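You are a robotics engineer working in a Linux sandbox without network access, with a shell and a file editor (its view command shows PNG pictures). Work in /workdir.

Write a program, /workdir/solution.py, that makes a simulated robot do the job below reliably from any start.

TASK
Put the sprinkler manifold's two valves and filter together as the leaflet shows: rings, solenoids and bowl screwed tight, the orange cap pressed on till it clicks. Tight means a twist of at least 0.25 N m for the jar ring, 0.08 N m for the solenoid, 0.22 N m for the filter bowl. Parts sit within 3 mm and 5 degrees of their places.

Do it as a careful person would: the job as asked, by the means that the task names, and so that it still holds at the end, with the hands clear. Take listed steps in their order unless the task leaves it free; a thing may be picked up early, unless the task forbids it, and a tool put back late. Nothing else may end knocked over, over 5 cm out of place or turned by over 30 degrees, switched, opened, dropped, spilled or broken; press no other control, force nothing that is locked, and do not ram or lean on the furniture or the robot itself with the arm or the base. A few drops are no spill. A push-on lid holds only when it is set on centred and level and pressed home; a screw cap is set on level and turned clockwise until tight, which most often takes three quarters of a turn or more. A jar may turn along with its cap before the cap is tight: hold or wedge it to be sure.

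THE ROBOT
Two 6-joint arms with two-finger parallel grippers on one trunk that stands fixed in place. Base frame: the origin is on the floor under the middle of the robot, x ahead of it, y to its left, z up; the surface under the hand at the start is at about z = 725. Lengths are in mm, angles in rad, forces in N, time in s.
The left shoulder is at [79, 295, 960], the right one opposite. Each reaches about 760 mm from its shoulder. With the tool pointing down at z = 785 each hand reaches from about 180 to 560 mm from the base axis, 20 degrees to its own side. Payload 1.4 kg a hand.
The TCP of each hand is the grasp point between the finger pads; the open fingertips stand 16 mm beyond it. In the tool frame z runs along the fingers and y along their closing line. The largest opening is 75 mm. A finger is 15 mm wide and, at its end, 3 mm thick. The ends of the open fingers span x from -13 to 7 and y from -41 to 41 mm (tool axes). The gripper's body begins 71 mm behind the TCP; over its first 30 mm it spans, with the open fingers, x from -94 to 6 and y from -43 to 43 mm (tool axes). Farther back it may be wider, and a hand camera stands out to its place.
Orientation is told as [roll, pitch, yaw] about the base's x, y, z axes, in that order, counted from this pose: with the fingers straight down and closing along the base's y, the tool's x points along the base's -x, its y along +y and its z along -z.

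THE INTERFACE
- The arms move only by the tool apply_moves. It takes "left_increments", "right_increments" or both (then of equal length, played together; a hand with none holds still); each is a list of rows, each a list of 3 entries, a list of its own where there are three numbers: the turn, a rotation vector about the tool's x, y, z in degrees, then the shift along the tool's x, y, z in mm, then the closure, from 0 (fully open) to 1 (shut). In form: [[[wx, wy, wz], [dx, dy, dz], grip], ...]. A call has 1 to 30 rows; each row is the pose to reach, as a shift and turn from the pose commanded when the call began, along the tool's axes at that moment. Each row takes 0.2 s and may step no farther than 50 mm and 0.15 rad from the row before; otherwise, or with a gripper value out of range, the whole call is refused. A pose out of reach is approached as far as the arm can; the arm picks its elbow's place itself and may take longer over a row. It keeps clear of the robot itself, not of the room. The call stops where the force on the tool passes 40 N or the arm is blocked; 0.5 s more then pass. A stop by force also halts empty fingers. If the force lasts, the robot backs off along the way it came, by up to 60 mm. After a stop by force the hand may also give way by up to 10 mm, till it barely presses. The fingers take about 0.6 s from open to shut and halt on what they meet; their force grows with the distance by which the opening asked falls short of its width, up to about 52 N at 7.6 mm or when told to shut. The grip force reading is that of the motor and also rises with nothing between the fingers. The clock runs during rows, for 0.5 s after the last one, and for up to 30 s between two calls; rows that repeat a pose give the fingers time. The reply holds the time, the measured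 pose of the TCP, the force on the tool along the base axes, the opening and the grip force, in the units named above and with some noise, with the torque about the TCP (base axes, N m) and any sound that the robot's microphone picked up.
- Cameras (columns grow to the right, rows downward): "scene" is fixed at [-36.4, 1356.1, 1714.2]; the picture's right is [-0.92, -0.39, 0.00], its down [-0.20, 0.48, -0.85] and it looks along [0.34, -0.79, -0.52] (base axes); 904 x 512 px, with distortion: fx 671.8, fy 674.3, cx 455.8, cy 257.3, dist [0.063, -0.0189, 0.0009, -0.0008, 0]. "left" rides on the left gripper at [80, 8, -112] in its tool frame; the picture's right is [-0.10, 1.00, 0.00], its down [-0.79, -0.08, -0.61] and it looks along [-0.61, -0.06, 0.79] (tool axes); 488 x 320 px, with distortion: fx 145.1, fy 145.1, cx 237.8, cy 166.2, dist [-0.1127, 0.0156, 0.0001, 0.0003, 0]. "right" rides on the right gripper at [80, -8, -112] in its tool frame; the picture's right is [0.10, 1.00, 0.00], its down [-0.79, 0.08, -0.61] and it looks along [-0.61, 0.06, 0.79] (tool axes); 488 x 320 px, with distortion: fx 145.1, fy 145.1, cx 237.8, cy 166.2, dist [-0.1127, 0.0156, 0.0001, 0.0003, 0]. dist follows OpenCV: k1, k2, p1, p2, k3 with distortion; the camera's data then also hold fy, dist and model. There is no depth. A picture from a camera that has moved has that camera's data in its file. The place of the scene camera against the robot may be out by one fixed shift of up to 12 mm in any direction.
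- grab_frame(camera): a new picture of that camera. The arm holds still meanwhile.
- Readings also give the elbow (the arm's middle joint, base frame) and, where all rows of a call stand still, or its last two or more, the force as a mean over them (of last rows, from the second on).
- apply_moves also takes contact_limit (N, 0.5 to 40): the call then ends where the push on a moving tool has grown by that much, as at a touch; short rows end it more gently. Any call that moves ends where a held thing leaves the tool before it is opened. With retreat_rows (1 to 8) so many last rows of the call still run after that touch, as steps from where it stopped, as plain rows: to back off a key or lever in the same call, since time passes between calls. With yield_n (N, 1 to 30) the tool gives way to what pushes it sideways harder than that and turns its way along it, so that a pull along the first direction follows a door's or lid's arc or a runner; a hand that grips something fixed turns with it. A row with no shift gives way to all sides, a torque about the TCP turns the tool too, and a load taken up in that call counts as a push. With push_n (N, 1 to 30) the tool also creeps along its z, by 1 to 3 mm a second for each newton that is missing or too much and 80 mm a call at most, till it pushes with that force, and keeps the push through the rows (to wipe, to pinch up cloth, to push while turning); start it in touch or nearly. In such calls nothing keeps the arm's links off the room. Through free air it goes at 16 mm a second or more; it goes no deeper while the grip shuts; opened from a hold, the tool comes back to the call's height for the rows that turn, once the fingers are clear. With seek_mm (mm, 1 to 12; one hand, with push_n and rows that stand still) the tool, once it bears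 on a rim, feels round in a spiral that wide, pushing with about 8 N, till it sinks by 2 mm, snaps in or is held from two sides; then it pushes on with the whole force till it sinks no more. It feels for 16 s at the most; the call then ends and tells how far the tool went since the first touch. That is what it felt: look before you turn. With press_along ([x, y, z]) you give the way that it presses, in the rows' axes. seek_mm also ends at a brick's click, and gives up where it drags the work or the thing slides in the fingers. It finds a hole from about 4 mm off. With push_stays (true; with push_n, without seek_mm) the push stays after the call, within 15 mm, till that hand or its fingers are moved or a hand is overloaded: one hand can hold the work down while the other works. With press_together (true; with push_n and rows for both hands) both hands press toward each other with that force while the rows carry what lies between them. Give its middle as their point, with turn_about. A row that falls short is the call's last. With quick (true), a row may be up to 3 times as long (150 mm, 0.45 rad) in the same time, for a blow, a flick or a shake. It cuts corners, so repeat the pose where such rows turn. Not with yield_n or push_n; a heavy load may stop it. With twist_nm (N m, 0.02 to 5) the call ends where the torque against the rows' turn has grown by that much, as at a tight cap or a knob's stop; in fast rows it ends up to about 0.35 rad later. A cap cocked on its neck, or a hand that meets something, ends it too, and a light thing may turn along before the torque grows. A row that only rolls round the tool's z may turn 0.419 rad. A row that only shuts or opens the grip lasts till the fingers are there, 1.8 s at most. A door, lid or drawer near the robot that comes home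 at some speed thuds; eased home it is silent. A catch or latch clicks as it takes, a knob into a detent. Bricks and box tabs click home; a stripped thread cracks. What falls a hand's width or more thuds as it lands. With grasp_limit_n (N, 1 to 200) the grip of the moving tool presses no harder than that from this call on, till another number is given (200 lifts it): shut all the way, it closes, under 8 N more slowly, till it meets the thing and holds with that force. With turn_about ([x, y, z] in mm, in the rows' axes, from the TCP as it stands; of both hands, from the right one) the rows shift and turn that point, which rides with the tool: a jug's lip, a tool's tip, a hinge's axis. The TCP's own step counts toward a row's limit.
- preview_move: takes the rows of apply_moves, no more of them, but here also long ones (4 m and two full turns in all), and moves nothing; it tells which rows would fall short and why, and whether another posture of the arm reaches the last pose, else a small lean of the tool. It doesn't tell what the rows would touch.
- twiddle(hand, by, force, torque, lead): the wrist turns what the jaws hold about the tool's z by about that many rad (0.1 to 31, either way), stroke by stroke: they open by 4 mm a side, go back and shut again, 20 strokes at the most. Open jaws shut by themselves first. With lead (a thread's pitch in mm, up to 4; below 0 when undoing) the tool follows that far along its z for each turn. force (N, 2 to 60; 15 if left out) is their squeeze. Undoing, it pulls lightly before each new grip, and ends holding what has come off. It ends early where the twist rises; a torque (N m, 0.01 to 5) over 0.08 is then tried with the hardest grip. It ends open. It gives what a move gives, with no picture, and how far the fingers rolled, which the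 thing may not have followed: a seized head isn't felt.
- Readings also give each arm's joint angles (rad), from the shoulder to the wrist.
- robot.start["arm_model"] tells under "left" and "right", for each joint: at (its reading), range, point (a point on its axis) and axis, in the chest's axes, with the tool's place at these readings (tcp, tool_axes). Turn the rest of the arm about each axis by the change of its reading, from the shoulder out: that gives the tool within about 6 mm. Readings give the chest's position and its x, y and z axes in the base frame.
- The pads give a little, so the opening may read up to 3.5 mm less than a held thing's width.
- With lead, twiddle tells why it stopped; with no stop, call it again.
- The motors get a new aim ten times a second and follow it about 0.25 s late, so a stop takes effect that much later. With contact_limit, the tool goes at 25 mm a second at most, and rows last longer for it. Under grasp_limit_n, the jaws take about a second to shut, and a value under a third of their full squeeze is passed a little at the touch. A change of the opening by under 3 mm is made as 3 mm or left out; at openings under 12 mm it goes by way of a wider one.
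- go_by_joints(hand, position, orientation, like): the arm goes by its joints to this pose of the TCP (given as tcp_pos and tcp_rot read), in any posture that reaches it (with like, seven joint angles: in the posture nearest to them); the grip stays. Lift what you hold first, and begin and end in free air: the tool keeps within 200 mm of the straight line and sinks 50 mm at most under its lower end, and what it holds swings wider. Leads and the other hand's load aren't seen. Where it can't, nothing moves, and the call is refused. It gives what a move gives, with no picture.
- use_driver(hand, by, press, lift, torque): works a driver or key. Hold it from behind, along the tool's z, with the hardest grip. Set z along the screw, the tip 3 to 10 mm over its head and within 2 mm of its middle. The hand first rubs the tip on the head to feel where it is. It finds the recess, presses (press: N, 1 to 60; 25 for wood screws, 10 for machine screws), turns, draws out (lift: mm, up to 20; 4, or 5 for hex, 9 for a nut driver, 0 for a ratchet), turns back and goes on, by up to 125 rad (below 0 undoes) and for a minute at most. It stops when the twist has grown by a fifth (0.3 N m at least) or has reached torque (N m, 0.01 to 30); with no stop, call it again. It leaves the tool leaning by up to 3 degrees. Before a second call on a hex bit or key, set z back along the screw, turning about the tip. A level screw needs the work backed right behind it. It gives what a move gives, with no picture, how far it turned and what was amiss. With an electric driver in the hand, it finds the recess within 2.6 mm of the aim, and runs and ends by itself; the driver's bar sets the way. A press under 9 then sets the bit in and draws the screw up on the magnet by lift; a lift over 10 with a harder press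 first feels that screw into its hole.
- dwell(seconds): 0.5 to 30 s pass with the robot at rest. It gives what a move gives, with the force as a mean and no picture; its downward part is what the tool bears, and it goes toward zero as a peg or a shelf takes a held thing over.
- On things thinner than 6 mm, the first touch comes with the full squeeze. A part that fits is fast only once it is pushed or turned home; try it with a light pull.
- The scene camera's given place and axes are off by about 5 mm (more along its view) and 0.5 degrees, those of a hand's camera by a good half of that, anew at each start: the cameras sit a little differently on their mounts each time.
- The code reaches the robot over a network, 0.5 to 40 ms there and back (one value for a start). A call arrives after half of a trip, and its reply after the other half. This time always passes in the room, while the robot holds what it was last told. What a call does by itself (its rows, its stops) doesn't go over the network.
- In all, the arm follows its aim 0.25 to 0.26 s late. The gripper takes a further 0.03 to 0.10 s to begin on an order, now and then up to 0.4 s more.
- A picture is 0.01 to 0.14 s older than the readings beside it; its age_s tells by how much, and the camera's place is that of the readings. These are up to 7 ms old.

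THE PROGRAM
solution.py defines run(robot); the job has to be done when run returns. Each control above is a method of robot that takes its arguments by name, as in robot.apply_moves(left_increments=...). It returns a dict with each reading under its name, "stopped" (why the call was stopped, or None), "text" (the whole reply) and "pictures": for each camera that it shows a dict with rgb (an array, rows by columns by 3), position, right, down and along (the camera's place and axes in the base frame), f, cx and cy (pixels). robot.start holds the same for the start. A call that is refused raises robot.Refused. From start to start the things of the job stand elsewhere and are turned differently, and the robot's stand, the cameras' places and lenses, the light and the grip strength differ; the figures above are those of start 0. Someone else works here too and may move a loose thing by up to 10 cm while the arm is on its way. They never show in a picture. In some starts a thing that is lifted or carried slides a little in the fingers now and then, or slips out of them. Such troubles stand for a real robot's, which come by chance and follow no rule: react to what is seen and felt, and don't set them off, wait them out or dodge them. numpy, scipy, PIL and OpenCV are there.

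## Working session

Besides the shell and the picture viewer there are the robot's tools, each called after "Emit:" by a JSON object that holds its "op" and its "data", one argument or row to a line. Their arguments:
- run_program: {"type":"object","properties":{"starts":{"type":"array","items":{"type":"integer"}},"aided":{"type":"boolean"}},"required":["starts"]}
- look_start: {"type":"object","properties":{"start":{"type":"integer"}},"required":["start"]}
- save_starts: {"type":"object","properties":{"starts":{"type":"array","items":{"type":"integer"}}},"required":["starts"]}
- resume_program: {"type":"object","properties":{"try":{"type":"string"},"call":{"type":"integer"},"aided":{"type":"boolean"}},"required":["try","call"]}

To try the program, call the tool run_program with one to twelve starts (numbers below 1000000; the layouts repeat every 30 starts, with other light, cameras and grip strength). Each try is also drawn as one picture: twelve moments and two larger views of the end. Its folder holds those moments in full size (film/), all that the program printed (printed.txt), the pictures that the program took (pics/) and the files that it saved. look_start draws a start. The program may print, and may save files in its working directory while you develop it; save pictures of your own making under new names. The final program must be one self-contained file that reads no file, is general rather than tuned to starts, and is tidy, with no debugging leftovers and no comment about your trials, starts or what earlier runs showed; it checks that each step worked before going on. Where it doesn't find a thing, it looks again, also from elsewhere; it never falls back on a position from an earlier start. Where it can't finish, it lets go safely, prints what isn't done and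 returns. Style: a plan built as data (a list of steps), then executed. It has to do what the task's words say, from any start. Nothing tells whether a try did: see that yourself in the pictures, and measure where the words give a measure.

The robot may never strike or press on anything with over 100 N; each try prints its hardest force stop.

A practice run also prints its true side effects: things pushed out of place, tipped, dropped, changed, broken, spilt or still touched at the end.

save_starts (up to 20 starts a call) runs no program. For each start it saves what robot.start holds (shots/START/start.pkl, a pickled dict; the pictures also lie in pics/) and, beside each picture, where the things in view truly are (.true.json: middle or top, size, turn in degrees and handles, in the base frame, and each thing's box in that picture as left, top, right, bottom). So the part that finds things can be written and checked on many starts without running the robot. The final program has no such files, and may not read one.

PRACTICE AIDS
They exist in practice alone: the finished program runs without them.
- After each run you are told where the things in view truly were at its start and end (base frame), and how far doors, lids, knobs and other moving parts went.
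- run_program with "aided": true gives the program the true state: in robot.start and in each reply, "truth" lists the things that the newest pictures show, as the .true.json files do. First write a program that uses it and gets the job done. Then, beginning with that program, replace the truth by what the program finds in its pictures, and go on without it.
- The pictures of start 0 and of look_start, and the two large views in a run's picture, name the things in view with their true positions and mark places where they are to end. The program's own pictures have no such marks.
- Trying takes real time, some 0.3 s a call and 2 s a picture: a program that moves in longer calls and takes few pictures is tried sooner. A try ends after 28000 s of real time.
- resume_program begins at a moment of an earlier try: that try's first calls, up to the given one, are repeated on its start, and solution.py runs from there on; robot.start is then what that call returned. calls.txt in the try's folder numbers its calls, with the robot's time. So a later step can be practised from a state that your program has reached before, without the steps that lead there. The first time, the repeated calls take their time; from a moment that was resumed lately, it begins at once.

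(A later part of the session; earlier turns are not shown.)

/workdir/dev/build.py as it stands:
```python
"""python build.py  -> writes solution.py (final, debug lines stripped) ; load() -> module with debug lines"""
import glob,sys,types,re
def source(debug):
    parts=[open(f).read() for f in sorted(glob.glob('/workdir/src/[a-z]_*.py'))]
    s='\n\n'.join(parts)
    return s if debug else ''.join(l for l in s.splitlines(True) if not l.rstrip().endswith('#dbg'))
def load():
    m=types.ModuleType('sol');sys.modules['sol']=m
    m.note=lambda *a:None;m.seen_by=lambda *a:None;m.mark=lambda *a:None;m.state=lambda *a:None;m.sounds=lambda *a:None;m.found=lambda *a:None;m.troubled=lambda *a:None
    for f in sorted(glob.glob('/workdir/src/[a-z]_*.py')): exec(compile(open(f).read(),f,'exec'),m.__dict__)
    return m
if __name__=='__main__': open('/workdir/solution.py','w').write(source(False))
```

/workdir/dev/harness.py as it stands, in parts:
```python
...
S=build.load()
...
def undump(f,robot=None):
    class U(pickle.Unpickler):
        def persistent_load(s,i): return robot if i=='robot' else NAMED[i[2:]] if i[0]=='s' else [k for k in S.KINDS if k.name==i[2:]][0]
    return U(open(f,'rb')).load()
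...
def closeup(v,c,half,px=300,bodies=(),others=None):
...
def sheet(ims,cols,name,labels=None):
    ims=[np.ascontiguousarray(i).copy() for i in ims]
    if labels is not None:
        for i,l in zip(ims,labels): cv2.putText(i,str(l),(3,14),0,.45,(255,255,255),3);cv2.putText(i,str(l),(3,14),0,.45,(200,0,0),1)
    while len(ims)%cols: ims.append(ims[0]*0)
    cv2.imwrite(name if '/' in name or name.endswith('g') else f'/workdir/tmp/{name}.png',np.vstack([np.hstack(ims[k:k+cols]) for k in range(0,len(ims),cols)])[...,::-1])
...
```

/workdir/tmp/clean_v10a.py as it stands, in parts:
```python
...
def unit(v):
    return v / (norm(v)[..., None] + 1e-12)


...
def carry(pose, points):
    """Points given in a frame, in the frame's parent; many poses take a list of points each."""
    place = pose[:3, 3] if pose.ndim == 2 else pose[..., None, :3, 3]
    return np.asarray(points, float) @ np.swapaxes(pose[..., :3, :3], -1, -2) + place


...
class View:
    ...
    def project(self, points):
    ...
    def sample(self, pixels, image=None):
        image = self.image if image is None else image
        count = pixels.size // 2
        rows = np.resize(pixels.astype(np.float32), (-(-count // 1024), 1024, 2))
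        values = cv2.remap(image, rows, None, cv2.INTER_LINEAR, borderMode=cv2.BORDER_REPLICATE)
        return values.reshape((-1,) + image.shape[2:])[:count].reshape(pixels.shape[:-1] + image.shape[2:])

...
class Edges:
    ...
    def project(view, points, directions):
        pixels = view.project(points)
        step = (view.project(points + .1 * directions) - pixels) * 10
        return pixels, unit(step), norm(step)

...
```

Emit:
{"op": "resume_program", "data": {
  "try": "030_start143",
  "call": 254,
  "aided": true
}}

```text
start 143: the program ran to its end; ended at 676 s after 179 calls; force stops 0; side effects: irr cap is still touched; picture: runs/032_start143/film.png
truly, at the start (base frame, mm): diaphragm middle [377.0, 197.0, 738.0], turned -35.0 degrees; spring middle [412.0, -58.0, 746.0], turned -140.0 degrees; bonnet middle [461.0, 188.0, 760.0], turned 90.0 degrees; plunger middle [482.0, -192.0, 752.0], turned -143.0 degrees; diaphragm middle [361.0, 115.0, 738.0], turned -100.0 degrees; spring middle [370.0, -60.0, 734.0], turned -122.0 degrees; bonnet middle [530.0, 104.0, 760.0], turned -90.0 degrees; plunger middle [372.0, 14.0, 740.0], turned 115.0 degrees; gasket middle [532.0, -312.0, 747.0], turned -90.0 degrees; filter screen middle [560.0, -401.0, 772.0], turned -89.0 degrees; jar ring middle [615.0, 187.0, 746.0], turned 38.0 degrees; solenoid middle [414.0, -115.0, 750.0], turned 42.0 degrees; jar ring middle [628.0, 96.0, 746.0], turned -90.0 degrees; solenoid middle [371.0, -367.0, 738.0], turned 89.0 degrees; filter bowl middle [623.0, -378.0, 759.0], turned 49.0 degrees; flush cap middle [386.0, -309.0, 737.0], turned -88.0 degrees
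truly, at the end (base frame, mm): diaphragm middle [377.0, 197.0, 738.0], turned -35.0 degrees; spring middle [412.0, -58.0, 746.0], turned -140.0 degrees; bonnet middle [461.0, 188.0, 760.0], turned 90.0 degrees; plunger middle [482.0, -192.0, 752.0], turned -143.0 degrees; diaphragm middle [361.0, 115.0, 738.0], turned -100.0 degrees; spring middle [370.0, -60.0, 734.0], turned -122.0 degrees; bonnet middle [530.0, 104.0, 760.0], turned -90.0 degrees; plunger middle [372.0, 14.0, 740.0], turned 115.0 degrees; gasket middle [532.0, -312.0, 747.0], turned -90.0 degrees; jar ring middle [615.0, 187.0, 746.0], turned 38.0 degrees; solenoid middle [415.0, -115.0, 750.0], turned 42.0 degrees; jar ring middle [628.0, 96.0, 746.0], turned -90.0 degrees; solenoid middle [371.0, -367.0, 738.0], turned 89.0 degrees; filter bowl middle [579.0, -14.0, 822.0], turned -163.0 degrees; flush cap middle [578.0, -14.0, 879.0], turned 129.0 degrees; sprinkler manifold middle [585.0, -100.0, 762.0], turned -90.0 degrees
```

```bash
cd /workdir/dev; cp ../tmp/clean_v9.py ../solution.py; for r in 031_start104 032_start143; do sed 's/  */ /g' ../runs/$r/trace.txt | cut -c1-230; done
```

```text
285 err [ 4.03 -0.76 1.01] reach14 14.0
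297 TRY v0 (-3.5, 0) False depth 1.46 lag -1.21 err [ 1.57 -1.05 1.53] man [-0.55 -0.48]
306 TRY v0 (0, 0) False depth 0.07 lag -0.43 err [ 1.82 -1.02 0.29] man [-0.4 -0.63]
318 TRY v0 (2.5, 0) True depth 2.04 lag 0.6 err [ 2.1 -0.56 -0. ] man [-0.07 -0.83]
330 TRY v0 (0, 2.2) True depth 2.55 lag -1.05 err [ 2.42 -1.02 0.44] man [ 0.16 -0.81]
341 TRY v0 (-3, -2.2) False depth -0.14 lag -1.66 err [ 1.15 -0.82 0.89] man [ 0.34 -0.67]
352 TRY g8 (-3.5, 0) False depth 1.83 lag -1.89 err [ 1.08 -0.37 -0.03] man [ 0.36 -0.7 ]
363 TRY g8 (0, 0) False depth 1.72 lag -1.27 err [ 1.9 -0.67 0.33] man [ 0.42 -0.75]
374 TRY g8 (2.5, 0) True depth 3.02 lag -1.47 err [ 2.93 -1.28 -0.42] man [ 0.48 -0.79]
385 TRY g8 (0, 2.2) False depth 1.13 lag -1.98 err [ 3.12 -1.01 -0.19] man [ 0.5 -0.8]
396 TRY g8 (-3, -2.2) False depth 0.12 lag -2.44 err [ 3.01 -0.78 -0.41] man [ 0.54 -0.78]
407 TRY g14 (-3.5, 0) True depth 2.63 lag -3.11 err [ 2.69 -0.25 -0.7 ] man [ 0.37 -0.77]
418 TRY g14 (0, 0) True depth 4.25 lag -1.01 err [ 2.86 -0.7 -0.62] man [ 0.29 -0.8 ]
429 TRY g14 (2.5, 0) True depth 2.6 lag -2.32 err [ 3.49 -0.25 -0.37] man [ 0.34 -0.8 ]
438 TRY g14 (0, 2.2) True depth 3.08 lag -3.09 err [ 3.07 -0.74 -0.21] man [ 0.37 -0.75]
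446 TRY g14 (-3, -2.2) False depth 1.01 lag -3.52 err [ 2.65 -1.19 -0.15] man [ 0.39 -0.74]
455 the right tool went since the first touch: [-1.5, -1.2, -4.0] stopped in row 2 (right hand): it sank and bears again, or is held from two sides; the commanded pose is now the measured one
458 TRY seek (-3.5, 0) True depth 8.81 lag 0.0 err [ 3.52 -0.53 -0.01] man [ 0.34 -0.78]
458 wall 444 robot 432 cpu 13
254 err [-0.66 -2.13 -0.42] reach14 7.0
266 TRY v0 (-3.5, 0) False depth -0.38 lag 1.33 err [ 1.62 -1.76 -0.24] man [ 0.43 -0.6 ]
277 TRY v0 (0, 0) False depth 1.14 lag 0.59 err [-0.22 -1.04 -0.14] man [ 0.27 -0.67]
289 TRY v0 (2.5, 0) False depth 1.29 lag 1.59 err [ 0.68 -1.43 -0.29] man [ 0.1 -0.89]
301 TRY v0 (0, 2.2) False depth 0.69 lag 0.69 err [-0.66 -1.57 -0.51] man [-0.11 -0.91]
313 TRY v0 (-3, -2.2) False depth -0.01 lag 2.06 err [ 1.16 -0.64 0. ] man [-0.28 -0.97]
323 TRY g8 (-3.5, 0) False depth 0.74 lag 0.04 err [-0.99 -0.79 -0.31] man [-0.39 -0.9 ]
334 TRY g8 (0, 0) False depth 1.15 lag 1.3 err [-0.26 -0.32 0.53] man [-0.47 -0.89]
345 TRY g8 (2.5, 0) False depth -1.05 lag 0.38 err [ 0.9 -0.8 0.19] man [-0.5 -0.84]
356 TRY g8 (0, 2.2) False depth 1.97 lag 0.19 err [ 0.53 -0.26 0.11] man [-0.53 -0.7 ]
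367 TRY g8 (-3, -2.2) False depth 0.1 lag 0.78 err [ 0.48 -1.06 -0.8 ] man [-0.63 -0.49]
378 TRY g14 (-3.5, 0) False depth 0.02 lag 0.42 err [ 0.56 -0.72 0.05] man [-0.62 -0.49]
389 TRY g14 (0, 0) True depth 3.81 lag 0.76 err [ 0.02 -0.65 -0.17] man [-0.6 -0.46]
399 TRY g14 (2.5, 0) False depth 0.74 lag 0.84 err [ 1.69 -1.08 0.58] man [-0.58 -0.48]
410 TRY g14 (0, 2.2) True depth 2.36 lag 0.33 err [ 0.68 -1.36 -0.09] man [-0.57 -0.45]
421 TRY g14 (-3, -2.2) False depth -0.66 lag 0.75 err [ 0.92 -0.42 -1.07] man [-0.52 -0.43]
430 the right tool went since the first touch: [-1.8, 2.9, -10.3] stopped in row 2 (right hand): it sank and bears again, or is held from two sides; the commanded pose is now the measured one
433 TRY seek (-3.5, 0) True depth 10.33 lag 0.0 err [-0.37 -0.74 0.2 ] man [-0.51 -0.47]
433 wall 412 robot 399 cpu 14
```

```bash
cd /workdir/dev; cat > t97.py <<'E'
from harness import *
import glob
rows=[];ims=[];L=[]
for f in sorted(glob.glob('../runs/030_*/cases/*.pkl'))+sorted(glob.glob('../runs/027_start100/cases/11[0-9]*.pkl')+glob.glob('../runs/027_start97/cases/11[1-9]*.pkl')+glob.glob('../runs/024_start53/cases/1[0-2][0-9]*.pkl')):
    if 'begin' in f or 'hold' in f or 'screw' in f: continue
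    if '030' in f and int(f.split('/')[-1][:4])<200: continue
    try: c=undump(f)
    except Exception: continue
    if c['part'].kind.name!='orange cap': continue
    p=c['best'];m=S.carry(p,S.CAP.shape.middle);ax=p[:3,2]
    for v in c['views']:
        s=S.unit(v.eye-m);fa=s@ax
        if abs(fa)<.12: continue
        end=m+np.sign(fa)*7.5*ax;a=S.unit(np.cross(ax,s));u=np.cross(a,ax)
        px=lambda P:v.sample(v.project(np.array(P)))[:,0]
        mid=np.median(px([end+x*a+y*u for x in(-3,0,3) for y in(-2,0,2)]));rim=px([end+x*a for x in(-10,10)])
        rows.append((abs(fa),mid/(rim.max()+1),mid/(rim.mean()+1),f[9:20]+f.split('/')[-1][:6],closeup(v,m,17,100)))
rows.sort(key=lambda r:r[2]);print(len(rows))
sel=rows if len(rows)<=126 else rows[:126]
sheet([r[4] for r in sel],18,'/workdir/tmp/a.jpg',[f"{r[0]:.2f} {r[2]:.2f}" for r in sel]);print([round(float(r[2]),2) for r in rows[126:]])
E
python t97.py
```

```text
114
[]
```

View /workdir/tmp/a.jpg

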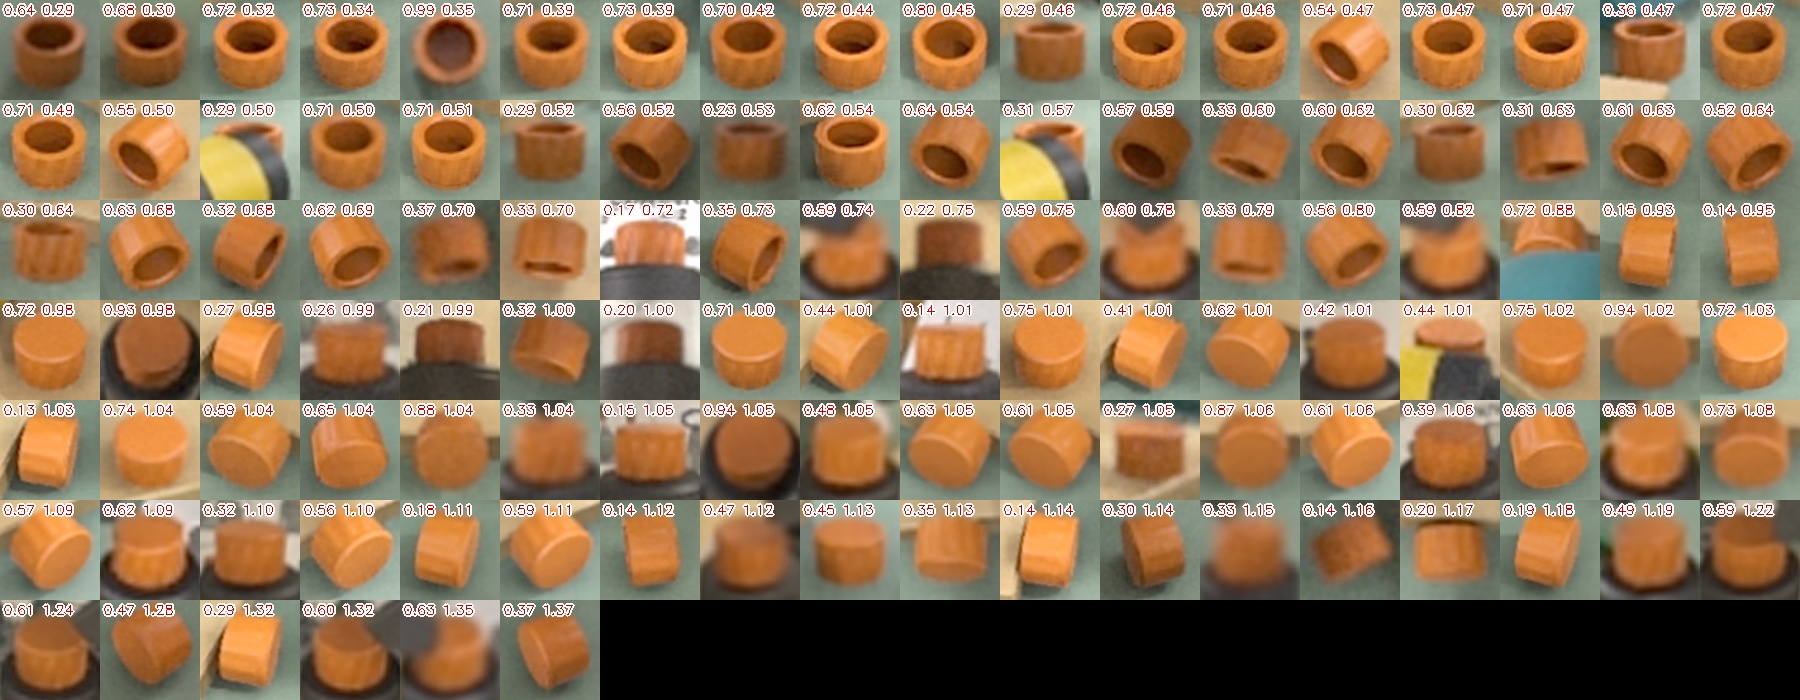

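```bash
cd /workdir; ls; ls src; wc -l src/*; cat dev/build.py; cat dev/t97.py; cat dev/e31.py
```

```text
dev
pics
runs
shots
solution.py
src
start0
tmp
a_geometry.py
b_shapes.py
c_model.py
d_vision.py
e_arm.py
f_bench.py
g_finding.py
h_plan.py
i_skills.py
j_fitting.py
k_job.py
   126 src/a_geometry.py
   146 src/b_shapes.py
   138 src/c_model.py
   162 src/d_vision.py
   324 src/e_arm.py
   317 src/f_bench.py
   307 src/g_finding.py
   289 src/h_plan.py
   196 src/i_skills.py
   421 src/j_fitting.py
   220 src/k_job.py
  2646 total
"""python build.py  -> writes solution.py (final, debug lines stripped) ; load() -> module with debug lines"""
import glob,sys,types,re
def source(debug):
    parts=[open(f).read() for f in sorted(glob.glob('/workdir/src/[a-z]_*.py'))]
    s='\n\n'.join(parts)
    return s if debug else ''.join(l for l in s.splitlines(True) if not l.rstrip().endswith('#dbg'))
def load():
    m=types.ModuleType('sol');sys.modules['sol']=m
    m.note=lambda *a:None;m.seen_by=lambda *a:None;m.mark=lambda *a:None;m.state=lambda *a:None;m.sounds=lambda *a:None;m.found=lambda *a:None;m.troubled=lambda *a:None
    for f in sorted(glob.glob('/workdir/src/[a-z]_*.py')): exec(compile(open(f).read(),f,'exec'),m.__dict__)
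    return m
if __name__=='__main__': open('/workdir/solution.py','w').write(source(False))
from harness import *
import glob
rows=[];ims=[];L=[]
for f in sorted(glob.glob('../runs/030_*/cases/*.pkl'))+sorted(glob.glob('../runs/027_start100/cases/11[0-9]*.pkl')+glob.glob('../runs/027_start97/cases/11[1-9]*.pkl')+glob.glob('../runs/024_start53/cases/1[0-2][0-9]*.pkl')):
    if 'begin' in f or 'hold' in f or 'screw' in f: continue
    if '030' in f and int(f.split('/')[-1][:4])<200: continue
    try: c=undump(f)
    except Exception: continue
    if c['part'].kind.name!='orange cap': continue
    p=c['best'];m=S.carry(p,S.CAP.shape.middle);ax=p[:3,2]
    for v in c['views']:
        s=S.unit(v.eye-m);fa=s@ax
        if abs(fa)<.12: continue
        end=m+np.sign(fa)*7.5*ax;a=S.unit(np.cross(ax,s));u=np.cross(a,ax)
        px=lambda P:v.sample(v.project(np.array(P)))[:,0]
        mid=np.median(px([end+x*a+y*u for x in(-3,0,3) for y in(-2,0,2)]));rim=px([end+x*a for x in(-10,10)])
        rows.append((abs(fa),mid/(rim.max()+1),mid/(rim.mean()+1),f[9:20]+f.split('/')[-1][:6],closeup(v,m,17,100)))
rows.sort(key=lambda r:r[2]);print(len(rows))
sel=rows if len(rows)<=126 else rows[:126]
sheet([r[4] for r in sel],18,'/workdir/tmp/a.jpg',[f"{r[0]:.2f} {r[2]:.2f}" for r in sel]);print([round(float(r[2]),2) for r in rows[126:]])
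from job import *
CASES={501.7:'104/cases/0285',840.7:'7/cases/0469',448.8:'143/cases/0254'}
def run(robot):
    R=begin(robot);t=robot.start['time_s'];f='/workdir/runs/030_start'+CASES[min(CASES,key=lambda k:abs(k-t))]+'_hold.pkl'
    c=undump(f,R);R.n=c['n'];R.g=c['g'];hooks(R);b=c['b'];step=S.PLAN[15];D=S.DEG
    arm=[a for a in b.arms if a.part][0];I=S.Insertion(b,step,arm,arm.aim);I.arms=[arm,b.other(arm)]
    say=S.note;S.note=lambda *a:None;S.state=lambda *a:None;S.mark=lambda *a:None;S.seen_by=lambda *a:None
    def err():
        S.sight(b,step,I.arms);W=b.board@S.inverse(S.shift(R.g[0]+8,R.g[1]+212,737))
        T=[x for x in R.truth if x['name']=='flush cap'];e=arm.part.middle-S.carry(W,T[0]['centre']) if T else np.zeros(3);return np.array([e@I.forward,e@I.across,e[2]])
    e0=c['part'].middle-c['truth']['at'];e0=np.array([e0@I.forward,e0@I.across,e0[2]]);say('err',e0,'reach14',I.reachable(14*D)/D)
    tool=I.tool;off=np.zeros(2)
    I.tool=lambda up,ahead=0.,aside=0.,slant=0.,roll=0.:tool(up,ahead+off[0],aside+off[1],slant,roll)
    def v0():
        I.hover(-1.9,0,I.reachable(8*D));return I.enter()
    def gen(sl,short=3.5,over=4,dip=-3):
        def f():
            s=I.reachable(sl*D);I.hover(-short,0,s);I.play((dip,-short,0,s),(dip,over,0,s),(-4,over-1),(-4.5,1));return I.depth>2
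        return f
    def seek():
        I.hover(0,0,0);I.play((1,));r=arm.play(np.array([arm.command]*2),push_n=6,seek_mm=5,press_along=(arm.reading[:3,:3].T@-S.Z).tolist());say('   ',*sounds(arm));arm.command=arm.reading;return I.depth>2
    try:
        for name,v in (('v0',v0),('g8',gen(8)),('g14',gen(14)),('seek',seek)):
            for o in ((-3.5,0),(0,0),(2.5,0),(0,2.2),(-3,-2.2)):
                off[:]=e0[:2]+o;I.bias=np.zeros(6);ok=v();d=I.depth;lag=arm.aim[:3,3]-arm.pose[:3,3]
                arm.straight(S.moved(arm.aim,(max(I.depth,0)+10)*S.Z),5)
                say('TRY',name,o,bool(ok),'depth',d,'lag',lag@I.forward,'err',err(),'man',S.untwist(b.manifold@S.inverse(b.board),b.board[:3,3])[3:5])
                if d>8: return
    except Exception: say('CRASH',traceback.format_exc())
    finally: R.views=[];end(R,b)
```

```bash
cd /workdir; cat src/g_finding.py
```

```text
# ---------------------------------------------------------------- finding parts

TONES = np.array([[1 / 3, .707, .408], [1 / 3, 0, -.816], [1 / 3, -.707, .408]], np.float32)
TINT = np.float32([-.1, .16, -.02])         # what the wood's glow does to the tones of a flank
SEARCHED = ((-340, 235), (-385, 370))       # in the board's frame


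def tones(colours):
    """Brightness and two axes of hue; light and shade change only the first."""
    return np.log(np.maximum(colours, 0).astype(np.float32) + 12) @ TONES


def bell(offsets, sigma):
    return np.exp((offsets / np.float32(sigma)) ** 2 @ np.float32([-.5] * 3))


def blurred(image, width):
    return cv2.GaussianBlur(image, None, width)


class Evidence:
    """What a picture shows beyond the bare bench."""

    def __init__(self, view, bench, sought):
        self.view, self.seen = view, tones(view.image)
        self.rays = view.rays(view.pixels(2))
        depth, colours, owners = (self.image(a) for a in cast(
            placed(bench.board, TABLE) + bench.fixture(*sought), view.eye, self.rays))
        self.depth, self.weight = np.minimum(depth, 1e4), np.isfinite(colours[..., 0]).astype(np.float32)
        seen, bare = cv2.resize(self.seen, None, None, .5, .5, cv2.INTER_AREA), tones(np.nan_to_num(colours))
        # The table's and the board's own tones follow the picture, with its blotches and soft shadows.
        close = (depth < 500) & (self.weight > 0)
        for owner in (0, 1):
            area = (owners == owner)[..., None].astype(np.float32)
            if (close & (owners == owner)).any():
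                bare += area * np.median((seen - bare)[close & (owners == owner)], 0)
            for width, sigma in ((10, (.35, .04, .035)), (5, (.2, .035, .03)), (2.5, (.1, .03, .025))):
                alike = area * bell(seen - bare, sigma)[..., None]
                bare += area * blurred(alike * (seen - bare), width) / (blurred(alike, width)[..., None] + .03)
        bare, built = blurred(self.enlarged(bare), .7), cv2.dilate(np.float32(owners > 1), np.ones((3, 3)))
        steep = np.hypot(*np.gradient(bare, axis=(0, 1))) * 1.2
        sigma = steep + np.float32([.07, .03, .025]) + self.enlarged(built)[..., None] * np.float32([.25, .04, .03])
        offsets = self.seen - bare
        shadow = bell(offsets + np.float32(.2 * X), sigma * np.float32([3, 1.5, 1.5]))
        self.bare = (bell(offsets, sigma) + .02 * shadow) / sigma.prod(-1)
        even = np.exp(-(cv2.dilate(norm(steep), np.ones((5, 5))) / .05) ** 2)
        self.mirrored = .3 * even * bell(offsets + np.float32(.3 * X), (.17, .07, .05))
        self.weight *= 1 - .5 * built
        self.cover(view.hands + bench.scenery(*sought)[1:] + placed(bench.board, SURROUNDINGS))

    def image(self, values):
        return values.reshape(*self.view.size // 2, *values.shape[1:]).swapaxes(0, 1).astype(np.float32)

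    def enlarged(self, image):
        return cv2.resize(image.astype(np.float32), tuple(self.view.size))

    def cover(self, bodies):
        """Known things hide what is behind them, and their own pixels tell nothing more."""
        depth = cv2.erode(self.image(cast(bodies, self.view.eye, self.rays)[0]), np.ones((3, 3)))
        self.weight[depth < self.depth + 10] = 0
        self.depth = np.minimum(self.depth, depth)

    def maps(self, colours):
        """How much each pixel speaks for each colour, from -1 to 1; the last map is for their absence."""
        maps = []
        for colour in colours:
            mirror = np.isnan(colour[0])
            tone = tones(np.array(STEEL if mirror else colour) * .85)
            vivid = norm(tone[1:])
            hue = turn(X, np.arctan2(tone[2], tone[1])).astype(np.float32)
            offsets, sigma = self.seen - tone * np.float32([1, .88, .88]), (.3, .05 + .22 * vivid, .04 + .05 * vivid)
            odds = (500 * bell(offsets @ hue, sigma) + 250 * bell((offsets - TINT) @ hue, sigma) + 3) / (self.bare + 8)
            odds = odds + .6 * np.array_equal(colour, MESH)     # it can hardly be told from wood
            maps.append(np.log(odds + mirror * (12 + 2000 * self.mirrored) / (self.bare + 8) ** .6))
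        best = np.maximum(np.max(maps, 0), 0)
        maps = np.tanh(np.float32(maps + [-best]) / 3) - np.float32([.12 * np.minimum(best - m, best) for m in maps] + [0 * best])
        return maps * self.enlarged(self.weight)


class Sprites:
    """Evenly spread points of a shape's visible surface, for each angle between its axis and the
    line of sight. Every third point lies just outside the outline."""
    STEP = 10 * DEG

    def __init__(self, shape):
        self.colours = np.array(list({str(colour): colour for colour in shape.colours}.values()))
        size, rows = shape.radius + 7, []
        plane = (np.arange(6000)[:, None] * [.754878, .56984] % 1 * 2 - 1) * size
        for camera in turn(Y, np.arange(19) * self.STEP):
            eye, rays = 250 * camera[:, 2], unit(np.insert(plane, 2, -250, 1) @ camera.T)
            depth, colours, _ = shape.cast(eye + shape.middle, rays)
            hit = np.isfinite(depth)
            halo = abs(KDTree(plane[hit]).query(plane)[0] - 5) < 2
            some = np.c_[np.flatnonzero(hit)[:128].reshape(-1, 2), np.flatnonzero(halo)[:64]].ravel()
            paints = norm(np.nan_to_num(colours[some, None]) - np.nan_to_num(self.colours)).argmin(1)
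            rows.append((eye + rays[some] * np.where(hit, depth, 250)[some, None],
                         np.where(hit[some], paints, len(self.colours)), hit.mean() * 4 * size ** 2))
        self.points, paints, self.areas = (np.array(column) for column in zip(*rows))
        # A polished flank mirrors the floor when it stands and the lamps when it lies.
        self.paints = np.array([np.where(np.isnan(np.r_[self.colours[:, 0], 0])[paints], 0, paints), paints])

    @staticmethod
    @cache
    def of(kind):
        return Sprites(kind.shape)


@dataclass
class Find:
    kind: Kind
    pose: np.ndarray
    area: float             # of it that the pictures show
    quality: float          # the mean evidence of the colours there
    share: float            # of the outline that meets an edge
    ease: float             # how readily a part would stay in that pose

    @property
    def worth(self):
        return self.area * (self.quality + .12) * self.share ** 2 * self.ease

    @property
    def likely(self):
        return self.quality > min(.07, .54 - self.share) and self.share > self.kind.outline


class Finder:
    """Looks for one kind of part in some pictures."""

    def __init__(self, bench, kind, pictures, sought=()):
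        self.bench, self.kind, self.sprites, self.others = bench, kind, Sprites.of(kind), bench.all_but(*sought)
        self.levels, self.last_axis = level_poses(kind), sum((part.axis for part in sought), np.zeros(3))
        self.maps = [(picture, picture.maps(self.sprites.colours)) for picture in pictures]

    def middle(self, pose):
        return carry(pose, self.kind.shape.middle)

    def nearest(self, point):
        """The pictures that show a point best, with their maps."""
        def distance(picture):
            pixel, far = picture.view.project(point), norm(point - picture.view.eye)
            free = picture.view.shows(pixel) and picture.view.sample(pixel / 2, picture.depth) > far - 30
            return far + 1e3 * (not free)
        return sorted(self.maps, key=lambda pair: distance(pair[0]))[:5]

    def weigh(self, maps, poses, count):
        """The evidence for each pose, and the area that it comes from."""
        middles, axes = poses[:, :3] @ np.r_[self.kind.shape.middle, 1], poses[:, :3, 2]
        upright, total, area = (abs(axes[:, 2]) > .8).astype(int), 0, 0
        for picture, stack in maps:
            view = picture.view
            sight = unit(view.eye - middles)
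            k = np.round(angle_between(sight, axes) / Sprites.STEP).astype(int)
            aside = unit(np.cross(axes, sight))
            points = middles[:, None] + self.sprites.points[k, :count] @ np.stack([np.cross(aside, axes), aside, axes], 1)
            pixels = view.project(points)
            halved = pixels / 2 - .25
            shown = view.shows(pixels) & (view.sample(halved, picture.depth) > norm(points - view.eye) - 6)
            pixels[..., 1] += self.sprites.paints[upright, k, :count] * stack.shape[1]
            size = 1.5 * self.sprites.areas[k] * (200 / norm(view.eye - middles)) ** 2
            total = total + size * (shown * view.sample(pixels, stack.reshape(-1, stack.shape[2]))).mean(1)
            area = area + size / 1.5 * (shown * view.sample(halved, picture.weight)).mean(1)
        return total, area

    def spots(self, count):
        """The places on the floor above which the pictures agree most on the part's colours."""
        cell = np.clip(self.kind.radius / 2, 2.5, 6)
        xs, ys = (np.arange(*span, cell) for span in SEARCHED)
        floor = self.bench.on_floor(carry(self.bench.board, np.stack(grid(xs, ys, [0]), 1)))
        top = self.bench.on_top(floor)
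        floor = np.where(top[:, 2:] > floor[:, 2:] + 15, top, floor)
        points = floor + np.linspace(3, max(self.kind.length - 1, 11), 4)[:, None, None] * Z
        total, weight = np.zeros(points.shape[:2]), np.full(points.shape[:2], .3)
        for picture, stack in self.maps:
            view = picture.view
            far = norm(points - view.eye)
            near = far < 480
            pixels = view.project(points[near])
            counts = view.shows(pixels) * (view.sample(pixels / 2, picture.depth) > far[near] - 6) * (200 / far[near]) ** 2
            total[near] += counts * view.sample(pixels, stack[:-1].max(0))
            weight[near] += counts
        worth = (np.maximum(total / weight, 0) ** 2).sum(0).reshape(len(xs), -1)
        worth = (blurred(worth, .6 * self.kind.radius / cell) - .7 * blurred(worth, 2 * self.kind.radius / cell)).ravel()
        for _ in range(count):
            spot = floor[worth.argmax()]
            worth[norm((floor - spot)[:, :2]) < .8 * self.kind.shape.radius] = -np.inf
            yield spot

    def refine(self, maps, pose, doubt):
        middle = self.middle(pose)
        x, _ = search(lambda xs: self.weigh(maps, twist(xs, middle) @ pose, 75)[0], np.zeros(6), doubt, 6, 96,
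                      self.bench.random)
        return twist(x, middle) @ pose

    def ease(self, pose):
        """1 on the level floor, less if it leans on something or on nothing, 0 inside something."""
        points = carry(pose, part_balls(self.kind)[:, :3])
        floors = self.bench.on_floor(points)[:, 2]
        tilt, height = angle_between(pose[:3, 2], Z), pose[2, 3] - floors[0]
        if np.ptp(floors) < 1 and any(abs(angle_between(rest[:3, 2], Z) - tilt) < 2 * DEG and abs(rest[2, 3] - height) < 1
                                      for rest in self.levels):
            return 1
        room = gaps(self.others, points, 1)
        leans = np.ptp(floors) > 1 or (room[points[:, 2] > floors + 4.5] < 2.5).any()
        return 0 if room.min() < -4 else (.85 if leans else .55) * np.exp(-(min(room.min(), 0) / 3) ** 2)

    def open_below(self, views, pose):
        """How much speaks for a cap's dark opening being at the foot of a pose, not at its top: the
        pictures that face an end and, a little, the way it was last seen to lie."""
        middle, disc = self.middle(pose), np.stack(grid((-3, 0, 3), (-3, 0, 3), [0]), 1) @ pose[:3, :3].T
        evidence = .006 * self.last_axis @ pose[:3, 2]
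        for view in views:
            sight = unit(view.eye - middle)
            facing = sight @ pose[:3, 2]
            end = middle + np.sign(facing) * self.kind.length / 2 * pose[:3, 2]
            flank = end + self.kind.radius * unit(sight - facing * pose[:3, 2]) * .9 - 3 * facing * pose[:3, 2]
            points = np.vstack([end + disc, flank])
            if abs(facing) > .25 and view.shows(view.project(points)).all():
                red = view.sample(view.project(points))[:, 0]
                evidence += facing * abs(facing) ** 3 * np.clip(np.median(red[:-1]) / (red[-1] + 1) - .65, -.2, .2)
        return evidence

    def judge(self, pose, doubt=None):
        """Lay a pose on the pictures' edges and weigh it. A pose that comes with its doubt is an expected one."""
        maps, ease, expected = self.nearest(self.middle(pose)), 1.1, doubt is not None
        if not expected:
            ease = self.ease(pose)
            doubt = spread((1e-4, 1e-4, 3 * DEG), (1.5, 1.5, .2)) if ease == 1 else spread(3 * DEG, 1.5)
        views = [picture.view for picture, _ in maps]
        motion, _, share = fit_bodies(views, [(self.kind.shape, pose)], self.others,
                                      self.middle(pose), doubt, (3, 2) if len(maps) > 2 else (5, 3))
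        poses = np.array([motion @ pose, turned_over(self.kind, motion @ pose)])
        scores, areas = self.weigh(maps, poses, 192)
        if self.kind.reversible:
            k = poses[:, 2, 2].argmax()
        elif self.kind is CAP and not expected:
            k = int(self.open_below(views, poses[0]) < 0)
        else:
            # Where the outline is the same either way up, the colours have to tell.
            k = 0 if expected or any(radius < self.kind.radius for radius, *_ in self.kind.shape.drums) else scores.argmax()
        quality, goodwill = scores[k] / (areas[k] + .2 * self.sprites.areas.mean()), self.bench.goodwill * (not expected)
        return Find(self.kind, poses[k], areas[k], quality + goodwill, share + goodwill, ease)

    def judge_best(self, maps, poses):
        scores, areas = self.weigh(maps, np.array(poses), 192)
        scores *= [self.ease(pose) > 0 for pose in poses]
        return [self.judge(pose) for pose, score, area in zip(poses, scores, areas)
                if score > max(.7 * scores.max(), .06 * area)]

    def rests(self, spot):
        """The ways to rest near a spot, with their scores."""
        kind, steps = self.kind, np.linspace(-.8, .8, 9) * self.kind.shape.radius
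        rests = self.levels[:2] + [frame(turn(Z, heading)) @ pose for pose in self.levels[2:] for heading in ROLLS[::3]]
        places = self.bench.on_floor(spot + np.stack(grid(steps, steps, [0]), 1))
        raised = self.bench.on_top(places)
        places = np.vstack([places, raised[raised[:, 2] > places[:, 2] + 1]])
        poses = moved(np.array(rests)[:, None], places).reshape(-1, 4, 4)
        return poses, self.weigh(self.nearest(spot + kind.shape.middle), poses, 30)[0]

    def best_of(self, poses, scores):
        """The finds that can be made of some rough poses, lying level or leaning on something."""
        kind, maps, guesses = self.kind, self.nearest(self.middle(poses[scores.argmax()])), []
        slide = spread(0, (1 - Z) * kind.shape.radius / 6)
        for _ in range(4):
            pose = poses[scores.argmax()]
            cosines = poses[:, :3, 2] @ pose[:3, 2]
            scores = np.where((abs(cosines) if kind.reversible else cosines) > .77, -np.inf, scores)
            pose = self.refine(maps, pose, spread((0, 0, 12 * DEG), 0) + slide)
            guesses += [pose, self.refine(maps, pose, spread(12 * DEG, (2.5, 2.5, 4)) + slide)]
        return self.judge_best(maps, guesses)

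    def around(self, pose):
        """The finds at and near a pose."""
        maps = self.nearest(self.middle(pose))
        strays = [self.refine(maps, pose, spread(turns * DEG, shifts)) for turns, shifts in ((5, 2), (12, 4), (25, 6))]
        return [self.judge(pose)] + self.judge_best(maps, strays) + self.best_of(*self.rests(self.middle(pose)))

    def anywhere(self, count):
        """The finds at the likeliest places."""
        places, finds = [], []
        for poses, scores in sorted(map(self.rests, self.spots(36)), key=lambda pair: -pair[1].max()):
            place = self.middle(poses[scores.argmax()])
            if len(places) < count and scores.max() > 0 and all(norm(place - p) > 1.5 * self.kind.radius for p in places):
                places.append(place)
                finds += self.best_of(poses, scores)
        return finds


def take_stock(bench, views, kinds, refuted=()):
    """List the parts that are missing and that the pictures show, but not at places where they were sought in vain."""
    pictures = [Evidence(view, bench, ()) for view in views]
    for kind in kinds:
        finds = Finder(bench, kind, pictures).anywhere(bench.missing(kind) + 4) if bench.missing(kind) else []
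        for find in sorted(finds, key=lambda find: -find.worth):
            part = Part(kind, find.pose)
            taken = [p.middle for p in (*bench.parts, *refuted) if p.kind is kind]
            if find.likely and bench.missing(kind) and all(norm(part.middle - p) > 1.5 * kind.radius for p in taken):
                bench.parts.append(part)
                found(bench, part, find, views, "stock")  #dbg
                for picture in pictures:
                    picture.cover([part.body])


def search_bench(bench, refuted=()):
    """Survey the bench and list all loose parts anew."""
    views = bench.survey()
    bench.parts, bench.surveyed = [part for part in bench.parts if part.port], True
    take_stock(bench, views, KINDS, refuted)
```

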